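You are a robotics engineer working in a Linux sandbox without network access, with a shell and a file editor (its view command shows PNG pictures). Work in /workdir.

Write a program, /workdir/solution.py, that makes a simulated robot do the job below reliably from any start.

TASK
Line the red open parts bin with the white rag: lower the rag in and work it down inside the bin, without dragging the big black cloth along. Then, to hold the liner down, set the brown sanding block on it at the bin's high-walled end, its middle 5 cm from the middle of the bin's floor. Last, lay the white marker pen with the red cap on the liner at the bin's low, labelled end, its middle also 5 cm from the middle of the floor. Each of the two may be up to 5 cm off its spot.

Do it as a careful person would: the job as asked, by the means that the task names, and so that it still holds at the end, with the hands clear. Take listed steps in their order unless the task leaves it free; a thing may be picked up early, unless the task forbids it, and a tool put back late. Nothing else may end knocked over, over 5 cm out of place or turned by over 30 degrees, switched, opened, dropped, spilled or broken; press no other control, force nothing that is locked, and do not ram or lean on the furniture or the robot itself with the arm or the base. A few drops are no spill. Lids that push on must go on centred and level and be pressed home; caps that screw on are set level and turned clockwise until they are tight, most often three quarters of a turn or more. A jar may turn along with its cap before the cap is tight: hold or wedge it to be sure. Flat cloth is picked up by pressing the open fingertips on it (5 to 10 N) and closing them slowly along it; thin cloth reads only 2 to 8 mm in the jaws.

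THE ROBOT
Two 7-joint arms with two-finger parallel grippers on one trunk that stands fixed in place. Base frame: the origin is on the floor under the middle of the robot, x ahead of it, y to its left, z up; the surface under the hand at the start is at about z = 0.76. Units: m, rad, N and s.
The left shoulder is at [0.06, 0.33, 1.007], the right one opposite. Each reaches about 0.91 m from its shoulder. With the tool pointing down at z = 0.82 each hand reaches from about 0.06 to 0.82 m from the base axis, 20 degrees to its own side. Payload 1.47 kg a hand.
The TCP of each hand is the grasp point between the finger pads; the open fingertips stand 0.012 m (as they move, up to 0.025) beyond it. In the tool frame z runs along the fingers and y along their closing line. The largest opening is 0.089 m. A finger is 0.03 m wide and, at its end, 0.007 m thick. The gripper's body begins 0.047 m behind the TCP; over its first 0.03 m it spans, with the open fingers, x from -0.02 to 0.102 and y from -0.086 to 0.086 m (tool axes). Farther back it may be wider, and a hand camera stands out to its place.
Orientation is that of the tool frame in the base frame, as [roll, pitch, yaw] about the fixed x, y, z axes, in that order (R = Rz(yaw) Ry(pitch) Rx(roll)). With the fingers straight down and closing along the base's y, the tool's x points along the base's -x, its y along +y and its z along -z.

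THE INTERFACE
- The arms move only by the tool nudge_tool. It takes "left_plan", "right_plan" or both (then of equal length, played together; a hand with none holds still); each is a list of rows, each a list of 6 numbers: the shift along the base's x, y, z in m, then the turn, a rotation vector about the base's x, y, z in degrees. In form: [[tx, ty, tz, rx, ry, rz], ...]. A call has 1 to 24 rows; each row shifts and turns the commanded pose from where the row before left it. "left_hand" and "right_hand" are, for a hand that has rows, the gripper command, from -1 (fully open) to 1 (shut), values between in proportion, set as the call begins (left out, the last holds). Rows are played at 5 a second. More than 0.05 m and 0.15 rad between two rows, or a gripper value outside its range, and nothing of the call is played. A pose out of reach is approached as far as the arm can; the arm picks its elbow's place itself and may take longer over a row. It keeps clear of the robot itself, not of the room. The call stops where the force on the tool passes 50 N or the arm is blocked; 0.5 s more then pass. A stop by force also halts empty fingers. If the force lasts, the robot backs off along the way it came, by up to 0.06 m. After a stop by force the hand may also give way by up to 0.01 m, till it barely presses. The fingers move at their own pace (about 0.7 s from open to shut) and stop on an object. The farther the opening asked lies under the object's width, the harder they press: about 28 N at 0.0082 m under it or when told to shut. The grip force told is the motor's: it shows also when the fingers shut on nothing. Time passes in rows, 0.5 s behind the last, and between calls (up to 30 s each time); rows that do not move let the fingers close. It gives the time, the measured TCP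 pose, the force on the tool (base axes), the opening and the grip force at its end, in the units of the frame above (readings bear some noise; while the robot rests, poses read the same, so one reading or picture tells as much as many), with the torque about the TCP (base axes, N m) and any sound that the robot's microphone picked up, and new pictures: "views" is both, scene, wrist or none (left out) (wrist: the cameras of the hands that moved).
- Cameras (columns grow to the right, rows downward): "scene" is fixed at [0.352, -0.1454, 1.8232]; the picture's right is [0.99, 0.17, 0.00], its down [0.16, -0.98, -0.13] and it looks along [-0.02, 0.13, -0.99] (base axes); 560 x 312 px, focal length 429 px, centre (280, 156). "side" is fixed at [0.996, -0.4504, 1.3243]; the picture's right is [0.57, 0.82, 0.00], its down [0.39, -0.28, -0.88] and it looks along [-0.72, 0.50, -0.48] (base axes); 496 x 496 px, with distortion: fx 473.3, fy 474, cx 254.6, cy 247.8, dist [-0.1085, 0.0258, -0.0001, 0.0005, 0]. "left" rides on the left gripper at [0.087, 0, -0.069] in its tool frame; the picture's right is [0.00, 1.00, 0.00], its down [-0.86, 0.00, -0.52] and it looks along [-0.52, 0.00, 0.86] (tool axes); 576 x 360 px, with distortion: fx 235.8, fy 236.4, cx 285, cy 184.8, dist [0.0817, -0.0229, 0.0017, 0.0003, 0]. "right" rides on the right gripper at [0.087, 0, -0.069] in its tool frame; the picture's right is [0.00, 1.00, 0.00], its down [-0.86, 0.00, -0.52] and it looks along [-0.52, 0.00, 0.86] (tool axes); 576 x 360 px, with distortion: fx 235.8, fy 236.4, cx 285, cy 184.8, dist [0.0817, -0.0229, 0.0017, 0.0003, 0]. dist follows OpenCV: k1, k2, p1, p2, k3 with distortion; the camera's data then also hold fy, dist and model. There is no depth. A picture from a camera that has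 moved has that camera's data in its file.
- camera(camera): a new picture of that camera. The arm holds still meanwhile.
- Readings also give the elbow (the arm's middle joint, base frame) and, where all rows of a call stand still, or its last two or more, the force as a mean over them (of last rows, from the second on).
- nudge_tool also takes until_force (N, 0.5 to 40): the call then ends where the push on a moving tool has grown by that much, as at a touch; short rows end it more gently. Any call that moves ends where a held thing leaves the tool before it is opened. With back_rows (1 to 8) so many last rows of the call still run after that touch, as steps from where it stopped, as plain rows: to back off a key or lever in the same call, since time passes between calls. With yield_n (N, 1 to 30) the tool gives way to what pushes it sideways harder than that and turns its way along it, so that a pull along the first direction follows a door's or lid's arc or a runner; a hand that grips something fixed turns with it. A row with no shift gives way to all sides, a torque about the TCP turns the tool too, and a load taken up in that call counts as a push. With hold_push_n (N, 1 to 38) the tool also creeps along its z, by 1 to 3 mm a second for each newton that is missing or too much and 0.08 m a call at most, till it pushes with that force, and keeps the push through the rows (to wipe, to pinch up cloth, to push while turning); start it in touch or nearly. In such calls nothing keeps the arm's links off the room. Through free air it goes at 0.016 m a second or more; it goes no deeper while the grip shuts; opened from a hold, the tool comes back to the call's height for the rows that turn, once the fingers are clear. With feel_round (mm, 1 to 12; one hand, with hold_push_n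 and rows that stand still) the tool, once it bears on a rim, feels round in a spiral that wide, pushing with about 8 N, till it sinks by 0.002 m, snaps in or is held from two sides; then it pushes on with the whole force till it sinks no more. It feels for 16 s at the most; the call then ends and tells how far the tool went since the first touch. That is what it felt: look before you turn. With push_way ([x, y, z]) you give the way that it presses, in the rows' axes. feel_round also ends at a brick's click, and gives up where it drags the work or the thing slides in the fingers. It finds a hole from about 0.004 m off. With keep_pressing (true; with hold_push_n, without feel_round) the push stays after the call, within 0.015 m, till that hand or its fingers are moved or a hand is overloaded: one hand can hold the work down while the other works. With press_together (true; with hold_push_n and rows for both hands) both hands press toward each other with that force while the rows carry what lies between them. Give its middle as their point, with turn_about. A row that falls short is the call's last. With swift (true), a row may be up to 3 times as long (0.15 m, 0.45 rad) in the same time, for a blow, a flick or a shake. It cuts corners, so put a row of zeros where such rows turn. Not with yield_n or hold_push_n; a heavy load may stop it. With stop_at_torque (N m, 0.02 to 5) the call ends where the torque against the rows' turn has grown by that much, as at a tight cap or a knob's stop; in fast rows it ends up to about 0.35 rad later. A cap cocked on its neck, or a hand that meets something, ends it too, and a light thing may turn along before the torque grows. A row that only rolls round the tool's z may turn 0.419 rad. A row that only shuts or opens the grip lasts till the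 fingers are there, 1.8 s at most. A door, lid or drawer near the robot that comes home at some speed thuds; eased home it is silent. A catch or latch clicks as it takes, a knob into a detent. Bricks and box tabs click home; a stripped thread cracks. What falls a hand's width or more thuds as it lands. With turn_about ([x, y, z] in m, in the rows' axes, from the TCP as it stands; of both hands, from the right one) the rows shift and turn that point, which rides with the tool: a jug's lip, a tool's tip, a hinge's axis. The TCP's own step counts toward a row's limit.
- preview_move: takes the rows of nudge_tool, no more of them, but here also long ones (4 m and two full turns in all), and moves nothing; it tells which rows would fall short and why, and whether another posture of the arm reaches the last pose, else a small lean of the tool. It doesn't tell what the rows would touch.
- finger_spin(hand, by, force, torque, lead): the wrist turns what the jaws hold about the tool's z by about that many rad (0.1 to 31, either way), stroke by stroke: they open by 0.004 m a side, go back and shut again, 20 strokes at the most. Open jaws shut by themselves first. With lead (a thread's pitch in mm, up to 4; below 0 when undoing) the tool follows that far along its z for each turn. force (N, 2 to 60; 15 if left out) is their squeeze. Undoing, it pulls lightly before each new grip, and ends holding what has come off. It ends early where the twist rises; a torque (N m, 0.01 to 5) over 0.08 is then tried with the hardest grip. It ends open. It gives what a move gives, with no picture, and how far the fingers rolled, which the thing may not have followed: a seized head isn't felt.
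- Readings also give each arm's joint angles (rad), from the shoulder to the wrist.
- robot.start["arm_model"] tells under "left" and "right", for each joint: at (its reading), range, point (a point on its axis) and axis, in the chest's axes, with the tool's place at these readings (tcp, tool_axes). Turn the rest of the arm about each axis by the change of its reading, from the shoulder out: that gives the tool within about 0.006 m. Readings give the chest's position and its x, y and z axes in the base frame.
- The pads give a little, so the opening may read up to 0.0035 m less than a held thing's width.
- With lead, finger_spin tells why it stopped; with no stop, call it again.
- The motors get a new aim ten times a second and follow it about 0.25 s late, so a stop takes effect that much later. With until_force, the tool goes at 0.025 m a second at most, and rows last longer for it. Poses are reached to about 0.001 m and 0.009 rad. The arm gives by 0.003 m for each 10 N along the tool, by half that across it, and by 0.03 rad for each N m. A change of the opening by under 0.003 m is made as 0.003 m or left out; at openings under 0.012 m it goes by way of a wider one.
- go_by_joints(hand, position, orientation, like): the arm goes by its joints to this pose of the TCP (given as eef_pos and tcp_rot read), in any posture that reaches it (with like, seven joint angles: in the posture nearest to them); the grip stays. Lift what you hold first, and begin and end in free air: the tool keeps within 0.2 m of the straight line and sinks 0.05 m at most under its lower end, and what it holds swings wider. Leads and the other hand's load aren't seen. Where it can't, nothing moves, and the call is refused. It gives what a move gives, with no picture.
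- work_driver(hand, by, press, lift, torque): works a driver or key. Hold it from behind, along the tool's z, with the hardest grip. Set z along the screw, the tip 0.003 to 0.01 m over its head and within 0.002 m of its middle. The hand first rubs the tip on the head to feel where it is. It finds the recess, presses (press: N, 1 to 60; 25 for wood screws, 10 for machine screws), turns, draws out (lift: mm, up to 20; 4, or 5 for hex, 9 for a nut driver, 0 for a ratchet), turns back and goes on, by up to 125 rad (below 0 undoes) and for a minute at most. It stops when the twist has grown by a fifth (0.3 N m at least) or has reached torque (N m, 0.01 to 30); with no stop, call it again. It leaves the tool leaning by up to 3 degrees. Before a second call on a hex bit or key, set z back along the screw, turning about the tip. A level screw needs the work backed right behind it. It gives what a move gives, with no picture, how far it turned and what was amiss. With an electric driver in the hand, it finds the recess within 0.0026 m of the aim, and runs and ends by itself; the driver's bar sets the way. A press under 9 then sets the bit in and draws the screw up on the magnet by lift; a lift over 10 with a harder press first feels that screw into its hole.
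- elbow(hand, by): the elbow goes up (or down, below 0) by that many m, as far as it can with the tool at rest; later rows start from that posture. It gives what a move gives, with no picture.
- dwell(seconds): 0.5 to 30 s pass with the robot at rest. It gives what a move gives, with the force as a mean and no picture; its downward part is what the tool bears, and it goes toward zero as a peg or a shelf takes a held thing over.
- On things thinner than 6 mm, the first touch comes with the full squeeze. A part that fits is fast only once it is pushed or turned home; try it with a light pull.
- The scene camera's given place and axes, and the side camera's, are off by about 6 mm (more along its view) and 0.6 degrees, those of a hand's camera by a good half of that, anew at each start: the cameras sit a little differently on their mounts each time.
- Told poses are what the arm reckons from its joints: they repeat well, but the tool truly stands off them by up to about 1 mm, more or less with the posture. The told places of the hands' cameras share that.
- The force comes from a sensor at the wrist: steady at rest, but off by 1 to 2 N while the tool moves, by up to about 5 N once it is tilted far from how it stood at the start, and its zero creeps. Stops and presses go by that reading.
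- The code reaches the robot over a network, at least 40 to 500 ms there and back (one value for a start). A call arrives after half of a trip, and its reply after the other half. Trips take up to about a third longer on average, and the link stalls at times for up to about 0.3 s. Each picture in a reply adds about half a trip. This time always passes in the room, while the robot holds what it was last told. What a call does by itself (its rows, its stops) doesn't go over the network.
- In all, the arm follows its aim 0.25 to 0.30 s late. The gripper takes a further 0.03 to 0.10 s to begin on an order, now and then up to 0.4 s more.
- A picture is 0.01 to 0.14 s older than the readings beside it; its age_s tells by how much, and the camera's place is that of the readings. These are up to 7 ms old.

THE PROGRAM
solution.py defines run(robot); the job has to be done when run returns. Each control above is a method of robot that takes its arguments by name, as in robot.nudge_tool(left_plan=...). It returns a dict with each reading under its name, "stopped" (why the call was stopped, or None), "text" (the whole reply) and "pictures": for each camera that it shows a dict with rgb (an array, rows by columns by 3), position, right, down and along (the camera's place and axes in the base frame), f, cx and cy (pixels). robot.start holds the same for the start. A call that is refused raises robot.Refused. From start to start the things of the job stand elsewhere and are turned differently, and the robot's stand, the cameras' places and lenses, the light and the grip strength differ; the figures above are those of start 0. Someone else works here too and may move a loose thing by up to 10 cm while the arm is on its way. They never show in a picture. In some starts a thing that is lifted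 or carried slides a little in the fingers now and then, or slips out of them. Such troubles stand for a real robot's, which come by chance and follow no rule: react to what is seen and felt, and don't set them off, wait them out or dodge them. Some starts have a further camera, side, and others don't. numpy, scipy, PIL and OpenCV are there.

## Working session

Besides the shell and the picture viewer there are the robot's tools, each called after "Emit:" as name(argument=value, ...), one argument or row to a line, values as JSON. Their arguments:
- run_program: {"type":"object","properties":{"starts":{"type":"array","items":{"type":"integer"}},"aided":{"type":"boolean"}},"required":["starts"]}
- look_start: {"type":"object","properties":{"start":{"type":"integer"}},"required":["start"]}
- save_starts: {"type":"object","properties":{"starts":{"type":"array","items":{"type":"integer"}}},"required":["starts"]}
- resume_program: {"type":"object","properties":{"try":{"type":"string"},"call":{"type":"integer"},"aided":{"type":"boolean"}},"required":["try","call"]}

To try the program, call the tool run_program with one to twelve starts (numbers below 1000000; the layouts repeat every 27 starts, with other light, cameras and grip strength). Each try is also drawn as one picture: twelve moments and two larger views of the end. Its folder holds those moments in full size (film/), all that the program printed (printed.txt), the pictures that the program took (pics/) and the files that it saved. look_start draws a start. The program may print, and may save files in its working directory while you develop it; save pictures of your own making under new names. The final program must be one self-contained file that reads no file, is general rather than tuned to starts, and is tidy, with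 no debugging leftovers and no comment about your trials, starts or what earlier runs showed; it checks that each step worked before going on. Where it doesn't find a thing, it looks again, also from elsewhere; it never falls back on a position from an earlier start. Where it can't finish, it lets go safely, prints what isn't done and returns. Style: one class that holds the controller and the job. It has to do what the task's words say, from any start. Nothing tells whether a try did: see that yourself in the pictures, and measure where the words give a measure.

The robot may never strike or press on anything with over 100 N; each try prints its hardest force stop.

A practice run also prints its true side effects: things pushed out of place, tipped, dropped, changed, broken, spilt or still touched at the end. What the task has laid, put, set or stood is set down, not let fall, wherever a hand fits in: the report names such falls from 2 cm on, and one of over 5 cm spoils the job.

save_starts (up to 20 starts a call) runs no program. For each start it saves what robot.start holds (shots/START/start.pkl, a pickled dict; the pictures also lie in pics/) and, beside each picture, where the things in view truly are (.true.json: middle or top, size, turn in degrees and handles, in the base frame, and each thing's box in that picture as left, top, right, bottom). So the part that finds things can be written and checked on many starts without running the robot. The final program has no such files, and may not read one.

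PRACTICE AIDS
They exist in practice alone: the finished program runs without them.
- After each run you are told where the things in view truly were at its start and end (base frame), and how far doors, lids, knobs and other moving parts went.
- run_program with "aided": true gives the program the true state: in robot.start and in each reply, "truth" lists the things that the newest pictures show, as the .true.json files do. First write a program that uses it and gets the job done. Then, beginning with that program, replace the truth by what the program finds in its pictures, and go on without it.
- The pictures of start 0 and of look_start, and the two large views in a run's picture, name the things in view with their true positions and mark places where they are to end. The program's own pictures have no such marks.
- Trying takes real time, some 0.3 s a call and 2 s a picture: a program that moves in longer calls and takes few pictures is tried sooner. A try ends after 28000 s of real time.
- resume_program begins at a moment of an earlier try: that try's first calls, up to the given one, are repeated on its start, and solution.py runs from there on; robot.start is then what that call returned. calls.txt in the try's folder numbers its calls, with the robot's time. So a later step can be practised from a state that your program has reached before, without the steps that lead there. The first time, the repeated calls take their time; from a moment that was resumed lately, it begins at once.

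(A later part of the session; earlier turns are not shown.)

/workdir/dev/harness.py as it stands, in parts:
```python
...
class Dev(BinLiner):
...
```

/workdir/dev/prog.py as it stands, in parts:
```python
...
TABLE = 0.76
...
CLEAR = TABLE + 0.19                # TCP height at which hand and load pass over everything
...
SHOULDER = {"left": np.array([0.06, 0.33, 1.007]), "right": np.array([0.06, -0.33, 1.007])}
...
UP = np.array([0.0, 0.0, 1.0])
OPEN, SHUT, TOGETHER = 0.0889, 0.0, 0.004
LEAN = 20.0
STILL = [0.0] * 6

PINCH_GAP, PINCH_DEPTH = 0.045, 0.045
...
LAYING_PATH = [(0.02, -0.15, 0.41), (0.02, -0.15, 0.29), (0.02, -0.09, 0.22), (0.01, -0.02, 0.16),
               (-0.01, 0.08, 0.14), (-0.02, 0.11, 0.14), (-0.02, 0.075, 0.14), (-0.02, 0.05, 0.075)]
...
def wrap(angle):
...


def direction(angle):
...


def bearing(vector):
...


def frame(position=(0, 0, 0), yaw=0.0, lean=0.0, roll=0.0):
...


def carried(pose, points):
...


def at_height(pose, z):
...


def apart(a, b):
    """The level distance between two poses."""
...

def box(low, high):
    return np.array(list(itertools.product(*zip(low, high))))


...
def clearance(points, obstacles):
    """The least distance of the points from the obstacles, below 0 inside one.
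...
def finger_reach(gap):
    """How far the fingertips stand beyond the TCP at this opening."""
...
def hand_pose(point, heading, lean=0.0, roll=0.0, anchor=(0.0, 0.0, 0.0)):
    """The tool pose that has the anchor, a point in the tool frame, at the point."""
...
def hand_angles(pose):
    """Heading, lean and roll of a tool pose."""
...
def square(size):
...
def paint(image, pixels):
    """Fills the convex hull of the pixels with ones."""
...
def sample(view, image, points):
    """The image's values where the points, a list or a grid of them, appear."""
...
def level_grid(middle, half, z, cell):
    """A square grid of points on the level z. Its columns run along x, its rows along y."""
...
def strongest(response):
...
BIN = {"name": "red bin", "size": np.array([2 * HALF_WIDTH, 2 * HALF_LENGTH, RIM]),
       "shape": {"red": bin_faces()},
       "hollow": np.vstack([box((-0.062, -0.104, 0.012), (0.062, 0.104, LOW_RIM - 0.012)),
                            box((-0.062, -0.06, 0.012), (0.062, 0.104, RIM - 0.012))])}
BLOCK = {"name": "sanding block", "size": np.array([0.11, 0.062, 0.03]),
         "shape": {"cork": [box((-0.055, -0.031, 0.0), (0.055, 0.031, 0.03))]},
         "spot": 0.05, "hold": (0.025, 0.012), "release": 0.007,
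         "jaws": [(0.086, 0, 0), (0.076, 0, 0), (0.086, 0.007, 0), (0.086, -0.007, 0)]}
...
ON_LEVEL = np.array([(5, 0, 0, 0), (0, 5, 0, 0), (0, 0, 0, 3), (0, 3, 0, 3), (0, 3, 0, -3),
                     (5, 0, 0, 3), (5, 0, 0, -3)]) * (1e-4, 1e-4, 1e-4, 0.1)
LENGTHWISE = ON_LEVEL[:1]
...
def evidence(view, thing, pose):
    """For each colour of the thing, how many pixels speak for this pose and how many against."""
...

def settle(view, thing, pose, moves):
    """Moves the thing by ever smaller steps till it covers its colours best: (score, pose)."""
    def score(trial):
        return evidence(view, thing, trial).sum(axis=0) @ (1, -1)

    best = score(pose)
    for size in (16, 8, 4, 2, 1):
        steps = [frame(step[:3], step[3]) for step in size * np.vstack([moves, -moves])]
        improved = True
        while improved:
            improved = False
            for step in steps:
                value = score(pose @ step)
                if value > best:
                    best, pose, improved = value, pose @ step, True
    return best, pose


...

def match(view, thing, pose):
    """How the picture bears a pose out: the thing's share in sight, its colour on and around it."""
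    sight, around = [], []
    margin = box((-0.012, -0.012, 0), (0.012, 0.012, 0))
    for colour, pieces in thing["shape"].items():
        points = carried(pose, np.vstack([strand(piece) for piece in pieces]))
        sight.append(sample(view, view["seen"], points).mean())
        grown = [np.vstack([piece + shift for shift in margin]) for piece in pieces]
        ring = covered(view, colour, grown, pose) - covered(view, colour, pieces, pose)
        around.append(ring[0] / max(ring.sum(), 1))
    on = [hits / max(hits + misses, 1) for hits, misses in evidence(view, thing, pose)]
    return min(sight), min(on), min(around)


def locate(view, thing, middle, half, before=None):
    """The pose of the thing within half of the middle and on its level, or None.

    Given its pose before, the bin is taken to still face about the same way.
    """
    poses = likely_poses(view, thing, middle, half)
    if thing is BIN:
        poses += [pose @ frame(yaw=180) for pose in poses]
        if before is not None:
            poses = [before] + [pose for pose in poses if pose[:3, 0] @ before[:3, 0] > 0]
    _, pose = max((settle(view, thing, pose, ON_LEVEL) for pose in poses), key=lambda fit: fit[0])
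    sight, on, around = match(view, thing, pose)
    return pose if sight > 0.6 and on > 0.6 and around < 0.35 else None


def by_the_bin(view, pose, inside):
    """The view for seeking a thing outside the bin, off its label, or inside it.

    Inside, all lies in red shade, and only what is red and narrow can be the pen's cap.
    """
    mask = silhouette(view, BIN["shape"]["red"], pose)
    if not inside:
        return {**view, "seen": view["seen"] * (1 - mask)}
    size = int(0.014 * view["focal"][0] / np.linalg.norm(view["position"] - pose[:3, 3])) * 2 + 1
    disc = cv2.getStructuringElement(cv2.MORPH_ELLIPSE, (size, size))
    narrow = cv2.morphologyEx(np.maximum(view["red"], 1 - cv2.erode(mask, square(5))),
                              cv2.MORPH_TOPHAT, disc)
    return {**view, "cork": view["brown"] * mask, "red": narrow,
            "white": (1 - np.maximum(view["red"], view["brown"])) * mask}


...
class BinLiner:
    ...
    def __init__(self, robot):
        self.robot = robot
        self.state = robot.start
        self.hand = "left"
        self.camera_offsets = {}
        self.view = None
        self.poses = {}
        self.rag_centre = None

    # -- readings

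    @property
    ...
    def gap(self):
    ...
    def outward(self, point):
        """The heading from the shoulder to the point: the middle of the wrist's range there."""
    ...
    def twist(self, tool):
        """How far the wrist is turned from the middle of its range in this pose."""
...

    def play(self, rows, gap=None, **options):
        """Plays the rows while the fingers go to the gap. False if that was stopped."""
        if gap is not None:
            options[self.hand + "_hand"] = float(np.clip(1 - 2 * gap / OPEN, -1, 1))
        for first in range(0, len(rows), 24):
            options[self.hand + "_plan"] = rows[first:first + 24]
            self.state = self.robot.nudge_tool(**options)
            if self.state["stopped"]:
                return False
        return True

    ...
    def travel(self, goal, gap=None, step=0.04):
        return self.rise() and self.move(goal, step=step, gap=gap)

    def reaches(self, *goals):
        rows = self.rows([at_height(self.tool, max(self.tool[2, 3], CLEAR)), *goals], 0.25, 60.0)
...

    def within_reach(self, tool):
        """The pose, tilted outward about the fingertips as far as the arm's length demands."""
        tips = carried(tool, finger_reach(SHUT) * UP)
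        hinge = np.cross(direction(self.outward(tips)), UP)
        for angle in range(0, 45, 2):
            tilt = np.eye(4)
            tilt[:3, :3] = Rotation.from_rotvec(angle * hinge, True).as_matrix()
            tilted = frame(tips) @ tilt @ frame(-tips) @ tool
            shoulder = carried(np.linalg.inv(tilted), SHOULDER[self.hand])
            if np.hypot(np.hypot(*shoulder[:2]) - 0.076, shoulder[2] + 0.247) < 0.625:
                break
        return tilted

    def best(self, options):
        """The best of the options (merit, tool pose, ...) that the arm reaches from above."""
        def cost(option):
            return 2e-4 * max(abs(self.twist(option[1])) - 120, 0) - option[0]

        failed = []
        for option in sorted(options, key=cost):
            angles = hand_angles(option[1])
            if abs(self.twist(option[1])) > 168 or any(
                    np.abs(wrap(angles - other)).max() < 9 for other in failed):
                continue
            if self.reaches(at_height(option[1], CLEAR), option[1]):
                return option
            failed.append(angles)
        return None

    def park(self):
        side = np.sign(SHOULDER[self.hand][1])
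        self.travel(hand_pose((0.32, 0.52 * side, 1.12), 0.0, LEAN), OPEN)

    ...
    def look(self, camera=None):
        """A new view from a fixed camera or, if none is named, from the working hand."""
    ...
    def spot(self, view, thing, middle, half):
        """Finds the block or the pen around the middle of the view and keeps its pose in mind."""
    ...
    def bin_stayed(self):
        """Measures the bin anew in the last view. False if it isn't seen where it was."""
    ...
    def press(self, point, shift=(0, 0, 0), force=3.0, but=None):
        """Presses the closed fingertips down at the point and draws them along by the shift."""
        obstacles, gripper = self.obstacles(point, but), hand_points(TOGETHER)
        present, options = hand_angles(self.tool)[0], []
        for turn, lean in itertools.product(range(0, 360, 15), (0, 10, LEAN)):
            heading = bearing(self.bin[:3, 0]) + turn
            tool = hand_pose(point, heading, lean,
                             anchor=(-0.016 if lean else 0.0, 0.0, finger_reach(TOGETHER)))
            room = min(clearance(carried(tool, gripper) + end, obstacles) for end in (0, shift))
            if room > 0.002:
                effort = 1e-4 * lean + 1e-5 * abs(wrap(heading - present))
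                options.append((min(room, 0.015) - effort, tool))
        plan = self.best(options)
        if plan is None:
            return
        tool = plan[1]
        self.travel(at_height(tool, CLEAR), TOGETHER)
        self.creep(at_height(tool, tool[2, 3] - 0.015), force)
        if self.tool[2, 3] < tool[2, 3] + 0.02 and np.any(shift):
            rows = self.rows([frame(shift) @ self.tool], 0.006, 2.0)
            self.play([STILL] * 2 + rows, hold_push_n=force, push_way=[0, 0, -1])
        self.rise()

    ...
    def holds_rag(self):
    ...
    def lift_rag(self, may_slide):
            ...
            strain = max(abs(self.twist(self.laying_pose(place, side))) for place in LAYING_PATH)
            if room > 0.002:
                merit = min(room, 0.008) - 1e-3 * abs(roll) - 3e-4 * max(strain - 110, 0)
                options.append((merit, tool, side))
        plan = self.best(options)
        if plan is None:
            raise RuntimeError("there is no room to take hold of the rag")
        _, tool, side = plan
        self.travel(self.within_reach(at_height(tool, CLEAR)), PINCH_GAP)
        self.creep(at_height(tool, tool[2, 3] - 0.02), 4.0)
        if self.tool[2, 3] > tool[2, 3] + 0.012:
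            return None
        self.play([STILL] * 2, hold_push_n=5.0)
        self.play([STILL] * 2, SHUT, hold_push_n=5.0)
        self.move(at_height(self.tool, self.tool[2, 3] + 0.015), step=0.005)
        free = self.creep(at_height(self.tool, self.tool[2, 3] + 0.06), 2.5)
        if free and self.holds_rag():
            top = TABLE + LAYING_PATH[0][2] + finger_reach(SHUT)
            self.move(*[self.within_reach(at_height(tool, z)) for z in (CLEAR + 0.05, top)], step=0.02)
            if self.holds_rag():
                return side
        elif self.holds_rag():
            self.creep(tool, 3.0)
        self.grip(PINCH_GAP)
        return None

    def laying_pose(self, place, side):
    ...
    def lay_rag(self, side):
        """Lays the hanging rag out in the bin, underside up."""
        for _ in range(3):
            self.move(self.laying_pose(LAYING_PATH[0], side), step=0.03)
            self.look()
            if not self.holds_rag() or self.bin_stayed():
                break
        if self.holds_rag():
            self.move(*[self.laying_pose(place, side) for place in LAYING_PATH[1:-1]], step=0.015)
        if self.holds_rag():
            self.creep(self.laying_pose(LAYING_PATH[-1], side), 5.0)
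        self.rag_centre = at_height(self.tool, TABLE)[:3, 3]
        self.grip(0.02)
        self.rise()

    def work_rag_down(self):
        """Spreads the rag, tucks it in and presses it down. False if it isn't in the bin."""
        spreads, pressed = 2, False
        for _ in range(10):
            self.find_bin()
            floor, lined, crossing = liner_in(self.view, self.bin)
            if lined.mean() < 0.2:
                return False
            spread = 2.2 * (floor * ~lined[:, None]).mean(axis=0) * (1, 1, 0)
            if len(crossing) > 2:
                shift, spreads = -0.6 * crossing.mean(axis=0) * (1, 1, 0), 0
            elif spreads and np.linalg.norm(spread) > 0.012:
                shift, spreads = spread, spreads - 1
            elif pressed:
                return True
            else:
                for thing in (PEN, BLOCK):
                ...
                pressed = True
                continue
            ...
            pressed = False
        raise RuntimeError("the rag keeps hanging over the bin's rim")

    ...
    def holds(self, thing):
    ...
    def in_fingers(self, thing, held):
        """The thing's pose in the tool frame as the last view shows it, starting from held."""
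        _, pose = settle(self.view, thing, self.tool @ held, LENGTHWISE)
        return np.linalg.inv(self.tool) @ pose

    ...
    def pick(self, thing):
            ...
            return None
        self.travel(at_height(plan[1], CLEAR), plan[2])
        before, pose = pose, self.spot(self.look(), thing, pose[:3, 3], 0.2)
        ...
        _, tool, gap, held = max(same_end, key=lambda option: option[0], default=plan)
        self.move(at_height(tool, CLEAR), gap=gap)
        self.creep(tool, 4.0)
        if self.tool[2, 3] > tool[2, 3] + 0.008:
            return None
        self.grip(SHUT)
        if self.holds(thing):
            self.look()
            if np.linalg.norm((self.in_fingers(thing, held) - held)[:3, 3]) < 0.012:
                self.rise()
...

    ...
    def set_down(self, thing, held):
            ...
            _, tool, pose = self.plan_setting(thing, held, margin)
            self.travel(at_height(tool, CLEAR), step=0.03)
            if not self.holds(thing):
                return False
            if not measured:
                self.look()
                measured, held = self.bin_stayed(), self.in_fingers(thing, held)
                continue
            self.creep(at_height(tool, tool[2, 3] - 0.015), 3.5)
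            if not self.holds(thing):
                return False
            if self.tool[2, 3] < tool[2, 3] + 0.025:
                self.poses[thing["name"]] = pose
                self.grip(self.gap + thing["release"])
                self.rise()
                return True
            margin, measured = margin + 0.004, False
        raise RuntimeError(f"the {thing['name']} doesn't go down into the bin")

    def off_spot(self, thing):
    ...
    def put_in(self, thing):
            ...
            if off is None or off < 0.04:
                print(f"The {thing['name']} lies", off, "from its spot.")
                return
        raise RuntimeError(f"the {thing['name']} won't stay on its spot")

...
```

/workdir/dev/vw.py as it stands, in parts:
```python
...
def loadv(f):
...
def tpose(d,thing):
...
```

View /workdir/dev/m.png

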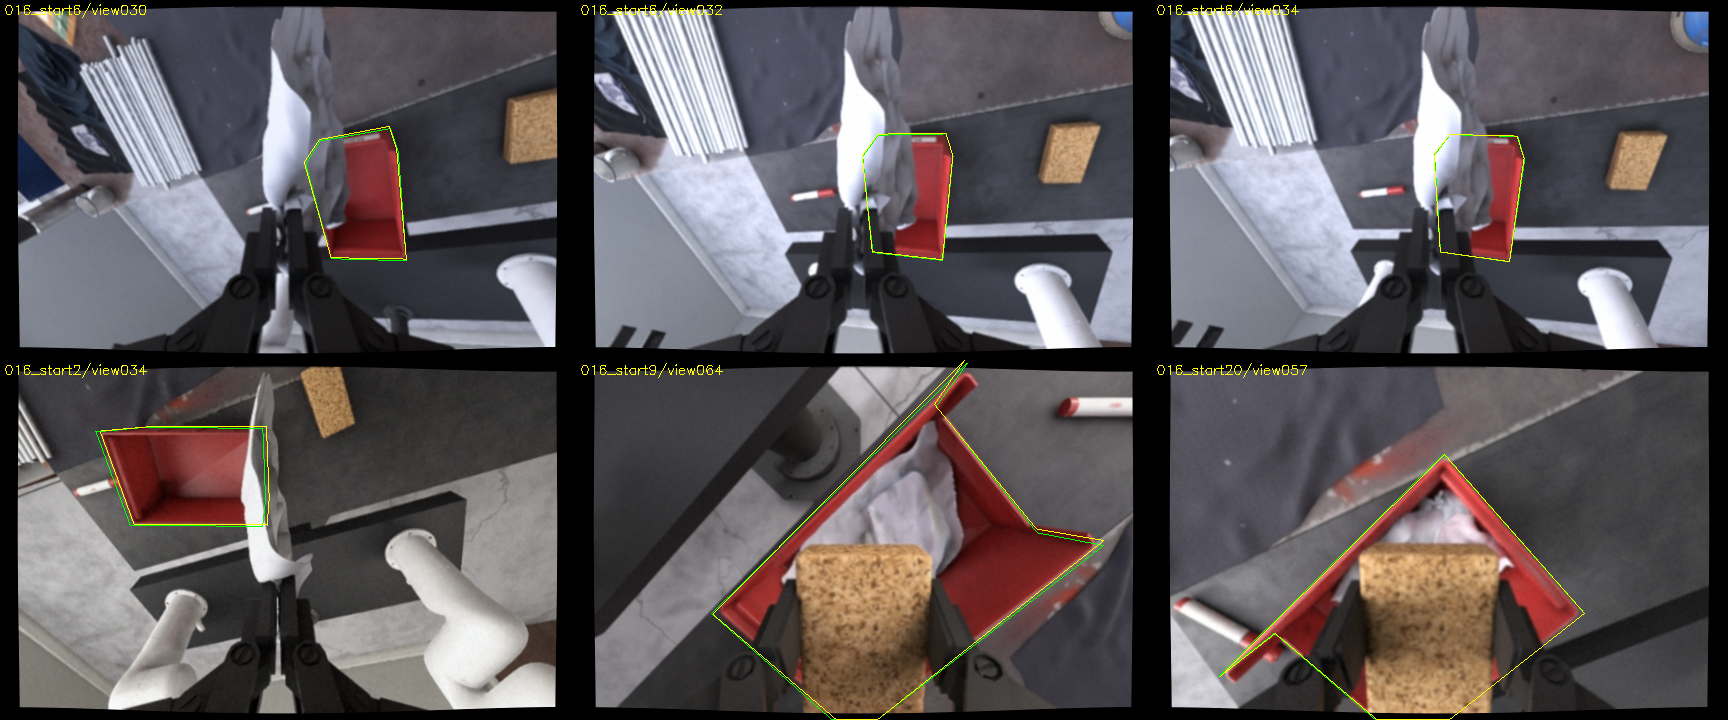

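```bash
cd /workdir && sed -n 26,36p runs/016_start6/calls.txt | cut -c1-600; cat runs/016_start6/printed.txt; sed -n 12,46p runs/016_start6/log.txt | cut -c1-220 | grep -v preview
```

```text
26 33.9 s preview_move
27 34.4 s preview_move
28 34.8 s preview_move
29 35.2 s preview_move
30 35.7 s preview_move
31 36.2 s preview_move
32 36.6 s preview_move
33 38.9 s nudge_tool
34 46.7 s nudge_tool
35 49.9 s nudge_tool
36 52.9 s nudge_tool
Stopped, as the red bin is nowhere to be seen. Not done: lining the bin, setting the block on the liner, laying the pen on the liner.
  #11 see rag None
  #12 see rag (array([ 0.86 , -0.12 ,  0.764]), array([ 0.789, -0.028,  0.764]), 0.022, [0.621, -0.034, 0.762])
#13 t=29.4/43 r n=12 right=-1.00 [0.676, -0.075, 1.072] F [-0.4, -0.1, 0.2] gap 0.0888 J7 -0.0 
  #14 see rag (array([ 0.627, -0.028,  0.764]), array([ 0.806, -0.036,  0.764]), 0.041, [0.621, -0.034, 0.762])
  press [ 0.75  -0.091  0.764] [-0.002 -0.053  0.   ]
  best 72 0.0140 [21. 10.  0.] tw 2
#15 t=38.9/61 r n=5 right=0.91 [0.76, -0.088, 0.95] F [-0.2, -0.3, 0.4] gap 0.0032 J7 -0.1 
#16 t=46.7/91 r n=24 until=4.00 [0.76, -0.087, 0.789] F [0.0, -0.4, 0.8] gap 0.0032 J7 -0.1 STOP row 24 (right hand): force by as much as was 
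#17 t=49.9/126 r n=11 hold_=4.00 [0.758, -0.14, 0.789] F [-0.3, 0.4, 3.9] gap 0.0032 J7 -0.2 
#18 t=52.9/136 r n=10 [0.758, -0.14, 0.948] F [0.0, -0.3, 0.0] gap 0.0032 J7 -0.1 
#19 t=55.4/139 r n=5 right=-1.00 [0.693, -0.081, 1.072] F [-0.4, -0.1, 0.0] gap 0.0888 J7 -0.0 
  #20 see rag (array([ 0.62 , -0.087,  0.764]), array([ 0.802, -0.087,  0.764]), 0.041, [0.616, -0.092, 0.761])
  best 6 0.0080 [-90.  -0.   0.] tw -112
#21 t=61.4/146 r n=19 right=-0.01 [0.666, -0.087, 0.95] F [-0.2, -0.2, 0.3] gap 0.0451 J7 1.8 
#22 t=69.3/170 r n=24 until=4.00 [0.667, -0.086, 0.786] F [-0.6, -0.1, 1.9] gap 0.0456 J7 1.8 STOP row 24 (right hand): force by as much as was 
#23 t=70.7/184 r n=2 hold_=5.00 [0.667, -0.086, 0.786] F [-1.0, -0.5, 3.5] gap 0.0456 J7 1.8 
#24 t=76.9/243 r n=2 hold_=5.00 right=1.00 [0.668, -0.086, 0.788] F [0.5, 0.0, 4.5] gap 0.0059 J7 1.8 
#25 t=78.9/265 r n=5 [0.666, -0.086, 0.799] F [-0.4, 0.0, 0.1] gap 0.0057 J7 1.8 
#26 t=82.3/313 r n=8 until=2.50 [0.666, -0.086, 0.86] F [-0.3, -0.3, -0.1] gap 0.0057 J7 1.8 
#27 t=87.1/360 r n=19 [0.658, -0.09, 1.192] F [-0.3, -0.2, 0.4] gap 0.0057 J7 1.9 
#28 t=89.6/383 r n=24 [0.635, -0.078, 1.191] F [-0.5, -0.1, -0.2] gap 0.0057 J7 1.3 
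#29 t=91.6/403 r n=5 [0.622, -0.072, 1.192] F [-0.3, -0.1, 0.2] gap 0.0057 J7 0.8 
```

```bash
cd /workdir && python - <<'EOF'
s=open('dev/prog.py').read()
def rep(a,b):
    global s
    assert s.count(a)==1,(s.count(a),a)
    s=s.replace(a,b)
a=s.index('def settle('); b=s.index('def match(')
s=s[:a]+'''def score(view, thing, pose):
    return evidence(view, thing, pose).sum(axis=0) @ (1, -1)


def settle(view, thing, pose, moves):
    """Moves the thing by ever smaller steps till it covers its colours best."""
    best = score(view, thing, pose)
    for size in (16, 8, 4, 2, 1):
        steps = [frame(step[:3], step[3]) for step in size * np.vstack([moves, -moves])]
        improved = True
        while improved:
            improved = False
            for step in steps:
                value = score(view, thing, pose @ step)
                if value > best:
                    best, pose, improved = value, pose @ step, True
    return pose


def likely_poses(view, thing, middle, half):
    """For each turn of the thing its likeliest pose around the middle, the best ones first."""
    cell, contrast = (0.008, 0.2) if thing is BIN else (0.003, 0.7)
    reach = int(np.linalg.norm(thing["size"][:2]) / 2 / cell) + 6
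    ground = level_grid(middle, half, middle[2] + 0.75 * thing["size"][2], cell)
    plans = {colour: sample(view, view[colour] * view["seen"], ground) for colour in thing["shape"]}
    found = []
    for yaw in range(0, 180 if thing is BLOCK else 360, 10):
        response = 0.0
        for colour, plan in plans.items():
            inside = np.zeros((2 * reach + 1,) * 2, np.uint8)
            for piece in thing["shape"][colour]:
                paint(inside, carried(frame(yaw=yaw), piece)[:, :2] / cell + reach)
            ring = cv2.dilate(inside, square(9)) - cv2.dilate(inside, square(3))
            kernel = inside / inside.sum() - contrast * ring / ring.sum()
            response = response + cv2.filter2D(plan, -1, kernel, borderType=cv2.BORDER_CONSTANT)
        pose = frame((*ground[strongest(response)][:2], middle[2]), yaw)
        found.append((score(view, thing, pose) if thing is BIN else response.max(), pose))
    return [pose for _, pose in sorted(found, key=lambda item: -item[0])]


'''+s[b:]
a=s.index('def locate('); b=s.index('def by_the_bin(')
s=s[:a]+'''def locate(view, thing, middle, half, before=None):
    """The pose of the thing within half of the middle and on its level, or None.

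    Given its pose before, it is taken to be still there unless another pose suits clearly better.
    """
    poses = likely_poses(view, thing, middle, half)
    if before is not None:
        poses = [pose for pose in poses if pose[:3, 0] @ before[:3, 0] > 0.7]
    elif thing is BIN:
        poses = poses[:3] + [pose @ frame(yaw=180) for pose in poses[:3]]
    fits = [settle(view, thing, pose, ON_LEVEL) for pose in poses[:6 if thing is BIN else 3]]
    pose = max(fits, key=lambda fit: score(view, thing, fit))
    if before is not None:
        stayed = settle(view, thing, before, ON_LEVEL)
        pose = stayed if score(view, thing, stayed) > 0.93 * score(view, thing, pose) else pose
    sight, on, around = match(view, thing, pose)
    return pose if sight > 0.6 and on > (0.7 if thing is BIN else 0.6) and around < 0.35 else None


'''+s[b:]
rep("_, pose = settle(self.view, thing, self.tool @ held, LENGTHWISE)","pose = settle(self.view, thing, self.tool @ held, LENGTHWISE)")
open('dev/prog.py','w').write(s)
EOF
cat > dev/t_bin.py <<'EOF'
import sys; sys.path.insert(0,'/workdir/dev')
from vw import *
mode=sys.argv[1]; E=[]; rng=np.random.default_rng(0)
for f in sorted(sum([glob.glob(p) for p in sys.argv[2:]],[])):
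    d=loadv(f); v=d['view']; T=tpose(d,BIN)
    B={'none':None,'same':d['bin'],'moved':frame(0.1*direction(rng.uniform(0,360)))@T@frame(yaw=rng.uniform(-25,25))}[mode]
    P=locate(v,BIN,(T if B is None else B)[:3,3],0.5 if B is None else .25,B); ok=P is not None
    if not ok: P=T
    m=match(v,BIN,P); e=apart(P,T)*1000; vis=match(v,BIN,T)[0]>.65; dy=wrap(bearing(P[:3,0])-bearing(T[:3,0]))
    if ok and not d['camera']: E.append((e,m[1]))
    if (ok and (e>(18 if d['camera'] else 9) or abs(dy)>3)) or (vis and not ok): print(mode,f[5:],d['camera'] or 'hand',f"gap {d['gap']:.3f} err {e:.0f} {dy:.0f}",np.round(m,2),ok)
print(mode,len(E),np.percentile(E,[0,5,50,95,100],axis=0).T.round(2).tolist())
EOF
python dev/t_bin.py none 'runs/016_*/view*.pkl' >/tmp/a & python dev/t_bin.py moved 'runs/016_*/view*.pkl'; wait; cat /tmp/a; time python dev/t_bin.py same 'runs/016_*/view*.pkl'
```

```text
moved 016_start2/view003.pkl hand gap 0.089 err 11 0 [1.   0.95 0.  ] True
moved 016_start2/view007.pkl hand gap 0.089 err 9 1 [0.97 0.96 0.06] True
moved 016_start20/view046.pkl scene gap 0.089 err 0 0 [1.   0.54 0.17] False
moved 016_start20/view081.pkl hand gap 0.017 err 68 1 [0.66 0.92 0.11] True
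moved 016_start6/view030.pkl hand gap 0.006 err 17 0 [0.92 0.85 0.04] True
moved 016_start6/view032.pkl hand gap 0.006 err 19 -0 [0.73 0.82 0.06] True
moved 016_start6/view034.pkl hand gap 0.006 err 17 -1 [0.71 0.78 0.06] True
moved 016_start6/view044.pkl side gap 0.089 err 87 -3 [1.   0.8  0.29] True
moved 016_start9/view064.pkl hand gap 0.062 err 0 0 [0.89 0.75 0.12] False
moved 016_start9/view066.pkl hand gap 0.062 err 0 0 [0.89 0.76 0.11] False
moved 016_start9/view068.pkl hand gap 0.062 err 0 0 [0.89 0.75 0.12] False
moved 103 [[0.23, 0.61, 2.96, 9.29, 67.57], [0.73, 0.9, 0.98, 1.0, 1.0]]
none 016_start2/view003.pkl hand gap 0.089 err 10 0 [1.   0.95 0.  ] True
none 016_start2/view007.pkl hand gap 0.089 err 9 0 [0.97 0.96 0.06] True
none 016_start2/view013.pkl side gap 0.089 err 16 -107 [1.   0.86 0.2 ] True
none 016_start2/view034.pkl hand gap 0.002 err 37 -179 [1.   0.94 0.05] True
none 016_start2/view044.pkl side gap 0.089 err 18 -107 [1.   0.86 0.2 ] True
none 016_start2/view056.pkl hand gap 0.089 err 8 177 [0.72 0.9  0.02] True
none 016_start2/view070.pkl hand gap 0.089 err 3 -179 [0.72 0.99 0.04] True
none 016_start20/view046.pkl scene gap 0.089 err 0 0 [1.   0.54 0.17] False
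none 016_start20/view072.pkl hand gap 0.089 err 6 180 [0.65 0.92 0.01] True
none 016_start20/view081.pkl hand gap 0.017 err 41 -179 [0.68 0.92 0.11] True
none 016_start20/view094.pkl side gap 0.089 err 87 1 [1.   0.84 0.34] True
none 016_start6/view030.pkl hand gap 0.006 err 17 0 [0.92 0.85 0.04] True
none 016_start6/view032.pkl hand gap 0.006 err 17 -0 [0.73 0.82 0.06] True
none 016_start6/view034.pkl hand gap 0.006 err 47 -161 [0.83 0.73 0.05] True
none 016_start6/view044.pkl side gap 0.089 err 0 0 [1.   0.96 0.23] False
none 016_start6/view063.pkl side gap 0.089 err 0 0 [1.   0.96 0.23] False
none 016_start6/view065.pkl hand gap 0.089 err 14 -179 [1.   0.97 0.12] True
none 016_start9/view013.pkl side gap 0.089 err 21 -118 [1.   0.85 0.19] True
none 016_start9/view064.pkl hand gap 0.062 err 138 178 [0.62 0.8  0.06] True
none 016_start9/view066.pkl hand gap 0.062 err 137 179 [0.63 0.81 0.06] True
none 016_start9/view115.pkl hand gap 0.089 err 4 -179 [0.75 0.98 0.02] True
none 106 [[0.12, 0.51, 3.1, 17.06, 137.7], [0.73, 0.83, 0.97, 1.0, 1.0]]
same 016_start2/view003.pkl hand gap 0.089 err 10 0 [1.   0.95 0.  ] True
same 016_start2/view007.pkl hand gap 0.089 err 10 0 [0.97 0.96 0.06] True
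same 016_start2/view056.pkl hand gap 0.089 err 9 -3 [0.74 0.9  0.02] True
same 016_start20/view046.pkl scene gap 0.089 err 0 0 [1.   0.54 0.17] False
same 106 [[0.11, 0.6, 2.61, 7.75, 10.25], [0.73, 0.81, 0.97, 1.0, 1.0]]
real	1m8.182s
user	1m8.344s
sys	0m0.727s
```

```bash
cd /workdir && python - <<'EOF'
s=open('dev/prog.py').read()
def rep(a,b):
    global s
    assert s.count(a)==1,(s.count(a),a)
    s=s.replace(a,b)
def between(a,b,new):
    global s
    i=s.index(a); j=s.index(b,i); s=s[:i]+new+s[j:]
rep("STILL = [0.0] * 6\n","")
rep('''def box(low, high):''','''def step_between(before, after):
    """The shift and the turn from one pose to another, as a row of a plan."""
    turn = Rotation.from_matrix(after[:3, :3] @ before[:3, :3].T).as_rotvec(True)
    return [float(value) for value in (*(after - before)[:3, 3], *turn)]


def box(low, high):''')
rep('''        self.rag_centre = None

''','''        self.rag_centre = None
        self.taken_at = None

''')
between('    def play(self','    def within_reach(','''    def play(self, poses, gap=None, **options):
        """Takes the tool through the poses while the fingers go to the gap.

        False if it was stopped or fell short.
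        """
        if gap is not None:
            options[self.hand + "_hand"] = float(np.clip(1 - 2 * gap / OPEN, -1, 1))
        poses = [self.tool] + poses
        for first in range(0, len(poses) - 1, 24):
            part = poses[first:first + 25]
            options[self.hand + "_plan"] = [step_between(*pair) for pair in zip(part, part[1:])]
            self.state = self.robot.nudge_tool(**options)
            rest = np.abs(step_between(self.tool, part[-1]))
            if self.state["stopped"] or rest[:3].max() > 0.012 or rest[3:].max() > 5:
                return False
        return True

    def way(self, goals, step, turn):
        """Poses on the way through the goals. The wrist turns the way that keeps it in range."""
        point, angles, poses = self.tool[:3, 3], hand_angles(self.tool), []
        wrist = np.degrees(self.state[self.hand + "_joint angles"][6])
        expected = self.outward(point) + wrist * np.sign(SHOULDER[self.hand][1])
        angles[0] = expected + wrap(angles[0] - expected)
        for goal in goals:
            end = hand_angles(goal)
            end[0] = self.outward(goal[:3, 3]) + self.twist(goal)
            count = 1 + int(max(np.linalg.norm(goal[:3, 3] - point) / step,
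                                np.abs(end - angles).sum() / turn))
            for share in np.arange(1, count + 1) / count:
                poses.append(hand_pose(point + share * (goal[:3, 3] - point),
                                       *(angles + share * (end - angles))))
            point, angles = goal[:3, 3], end
        return poses

    def move(self, *goals, step=0.04, gap=None):
        return self.play(self.way(goals, step, 8.0) + [goals[-1]], gap)

    def creep(self, goal, force):
        """Goes slowly toward the goal. False if the tool met that force on the way."""
        return self.play(self.way([goal], 0.0075, 2.0), until_force=force)

    def grip(self, gap, **options):
        self.play([self.tool] * 2, gap, **options)

    def above(self, tool):
        """The pose over this one in which the hand clears everything on the table."""
        return self.within_reach(at_height(tool, max(tool[2, 3], CLEAR)))

    def rise(self):
        return self.tool[2, 3] > CLEAR - 0.01 or self.move(self.above(self.tool), step=0.02)

    def route(self, goal):
        """Waypoints over everything on the table to the goal, each within the arm's reach."""
        start = [self.above(self.tool)] if self.tool[2, 3] < CLEAR - 0.01 else []
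        return [self.above(pose) for pose in self.way(start + [goal], 0.2, 40.0)[:-1]] + [goal]

    def travel(self, goal, gap=None, step=0.04):
        return self.rise() and self.move(*self.route(goal), step=step, gap=gap)

    def descend(self, tool, force, beyond=0.0, gap=None):
        """Comes down gently on the pose, or beyond it till a touch. Gives how far above it ends."""
        over = self.above(tool)
        if np.abs(self.tool - over).max() > 0.001 or gap is not None:
            if not self.travel(over, gap, 0.03):
                return np.inf
        self.creep(frame(-beyond * UP) @ tool, force)
        return self.tool[2, 3] - tool[2, 3]

    def reaches(self, goal):
        poses = [self.tool] + self.route(self.above(goal) if goal[2, 3] < CLEAR else goal) + [goal]
        plan = {self.hand + "_plan": [step_between(*pair) for pair in zip(poses, poses[1:])]}
        return "fall short" not in self.robot.preview_move(**plan)["text"]

''')
rep("if self.reaches(at_height(option[1], CLEAR), option[1]):","if self.reaches(option[1]):")
rep('''            room = min(clearance(carried(tool, gripper) + end, obstacles) for end in (0, shift))
''','''            room = min(clearance(carried(tool, gripper) + end, obstacles) for end in (0, shift))
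''')
rep('''            tool = hand_pose(point, heading, lean,
                             anchor=(-0.016 if lean else 0.0, 0.0, finger_reach(TOGETHER)))
''','''            corner = (-0.016 if lean else 0.0, 0.0, finger_reach(TOGETHER))
            tool = self.within_reach(hand_pose(point, heading, lean, anchor=corner))
''')
between('''        if plan is None:
            return
        tool = plan[1]''','        self.rise()\n\n    def slide_rag','''        if plan is not None and self.descend(plan[1], force, 0.015, TOGETHER) < 0.02 and any(shift):
            poses = [self.tool] * 2 + self.way([frame(shift) @ self.tool], 0.006, 2.0)
            self.play(poses, hold_push_n=force, push_way=[0, 0, -1])
''')
between('''        self.travel(self.within_reach(at_height(tool, CLEAR)), PINCH_GAP)''','''        self.move(at_height(self.tool, self.tool[2, 3] + 0.015)''','''        if self.descend(tool, 4.0, 0.02, PINCH_GAP) > 0.012:
            return None
        self.grip(PINCH_GAP, hold_push_n=5.0)
        self.grip(SHUT, hold_push_n=5.0)
''')
rep('''            self.move(*[self.within_reach(at_height(tool, z)) for z in (CLEAR + 0.05, top)], step=0.02)
            if self.holds_rag():
                return side''','''            self.travel(self.above(at_height(tool, top)), step=0.02)
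            if self.holds_rag():
                self.taken_at = tool
                return side''')
rep("self.move(self.laying_pose(LAYING_PATH[0], side), step=0.03)","self.travel(self.laying_pose(LAYING_PATH[0], side), step=0.03)")
rep('''        self.rag_centre = at_height(self.tool, TABLE)[:3, 3]
        self.grip(0.02)
        self.rise()
''','''        self.rag_centre = at_height(self.tool, TABLE)[:3, 3]
        self.release(0.016)
''')
rep('''    def park(self):''','''    def release(self, by):
        self.taken_at = None
        self.grip(self.gap + by)
        self.rise()

    def park(self):
        """Moves the hand out of the way. What it still holds goes back where it was taken.""" 
        if self.taken_at is not None and self.gap > 0.0008:
            self.descend(self.taken_at, 3.5, 0.01)
            self.release(0.012)
        self.taken_at = None'''.replace('""" \n','"""\n'))
rep('''        raise RuntimeError("the rag keeps hanging over the bin's rim")''','''        print("A part of the rag still hangs over the bin's rim.")
        return True''')
rep("self.travel(at_height(plan[1], CLEAR), plan[2])","self.travel(self.above(plan[1]), plan[2])")
rep('''        self.move(at_height(tool, CLEAR), gap=gap)
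        self.creep(tool, 4.0)
        if self.tool[2, 3] > tool[2, 3] + 0.008:
            return None''','''        if self.descend(tool, 4.0, gap=gap) > 0.008:
            return None''')
rep('''                if self.holds(thing):
                    return held''','''                if self.holds(thing):
                    self.taken_at = tool
                    return held''')
between('''            self.travel(at_height(tool, CLEAR), step=0.03)''','''            margin, measured = margin + 0.004''','''            if not measured:
                self.travel(self.above(tool), step=0.03)
                if not self.holds(thing):
                    return False
                self.look()
                measured, held = self.bin_stayed(), self.in_fingers(thing, held)
                continue
            height = self.descend(tool, 3.5, 0.015)
            if not self.holds(thing):
                return False
            if height < 0.025:
                self.poses[thing["name"]] = pose
                self.release(thing["release"])
                return True
''')
rep('''                print(f"The {thing['name']} lies", off, "from its spot.")
''','''                print(f"The {thing['name']} is set down on its spot.")
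''')
open('dev/prog.py','w').write(s)
EOF
grep -n "STILL\|self.rows\|at_height(.*CLEAR" dev/prog.py
cat > solution.py <<'EOF'
import sys; sys.path.insert(0,'/workdir/dev')
from harness import *
def run(robot):
    d=Dev(robot); d.line_bin=lambda: None; d.run()
EOF
```

```text
551:        return self.within_reach(at_height(tool, max(tool[2, 3], CLEAR)))
```

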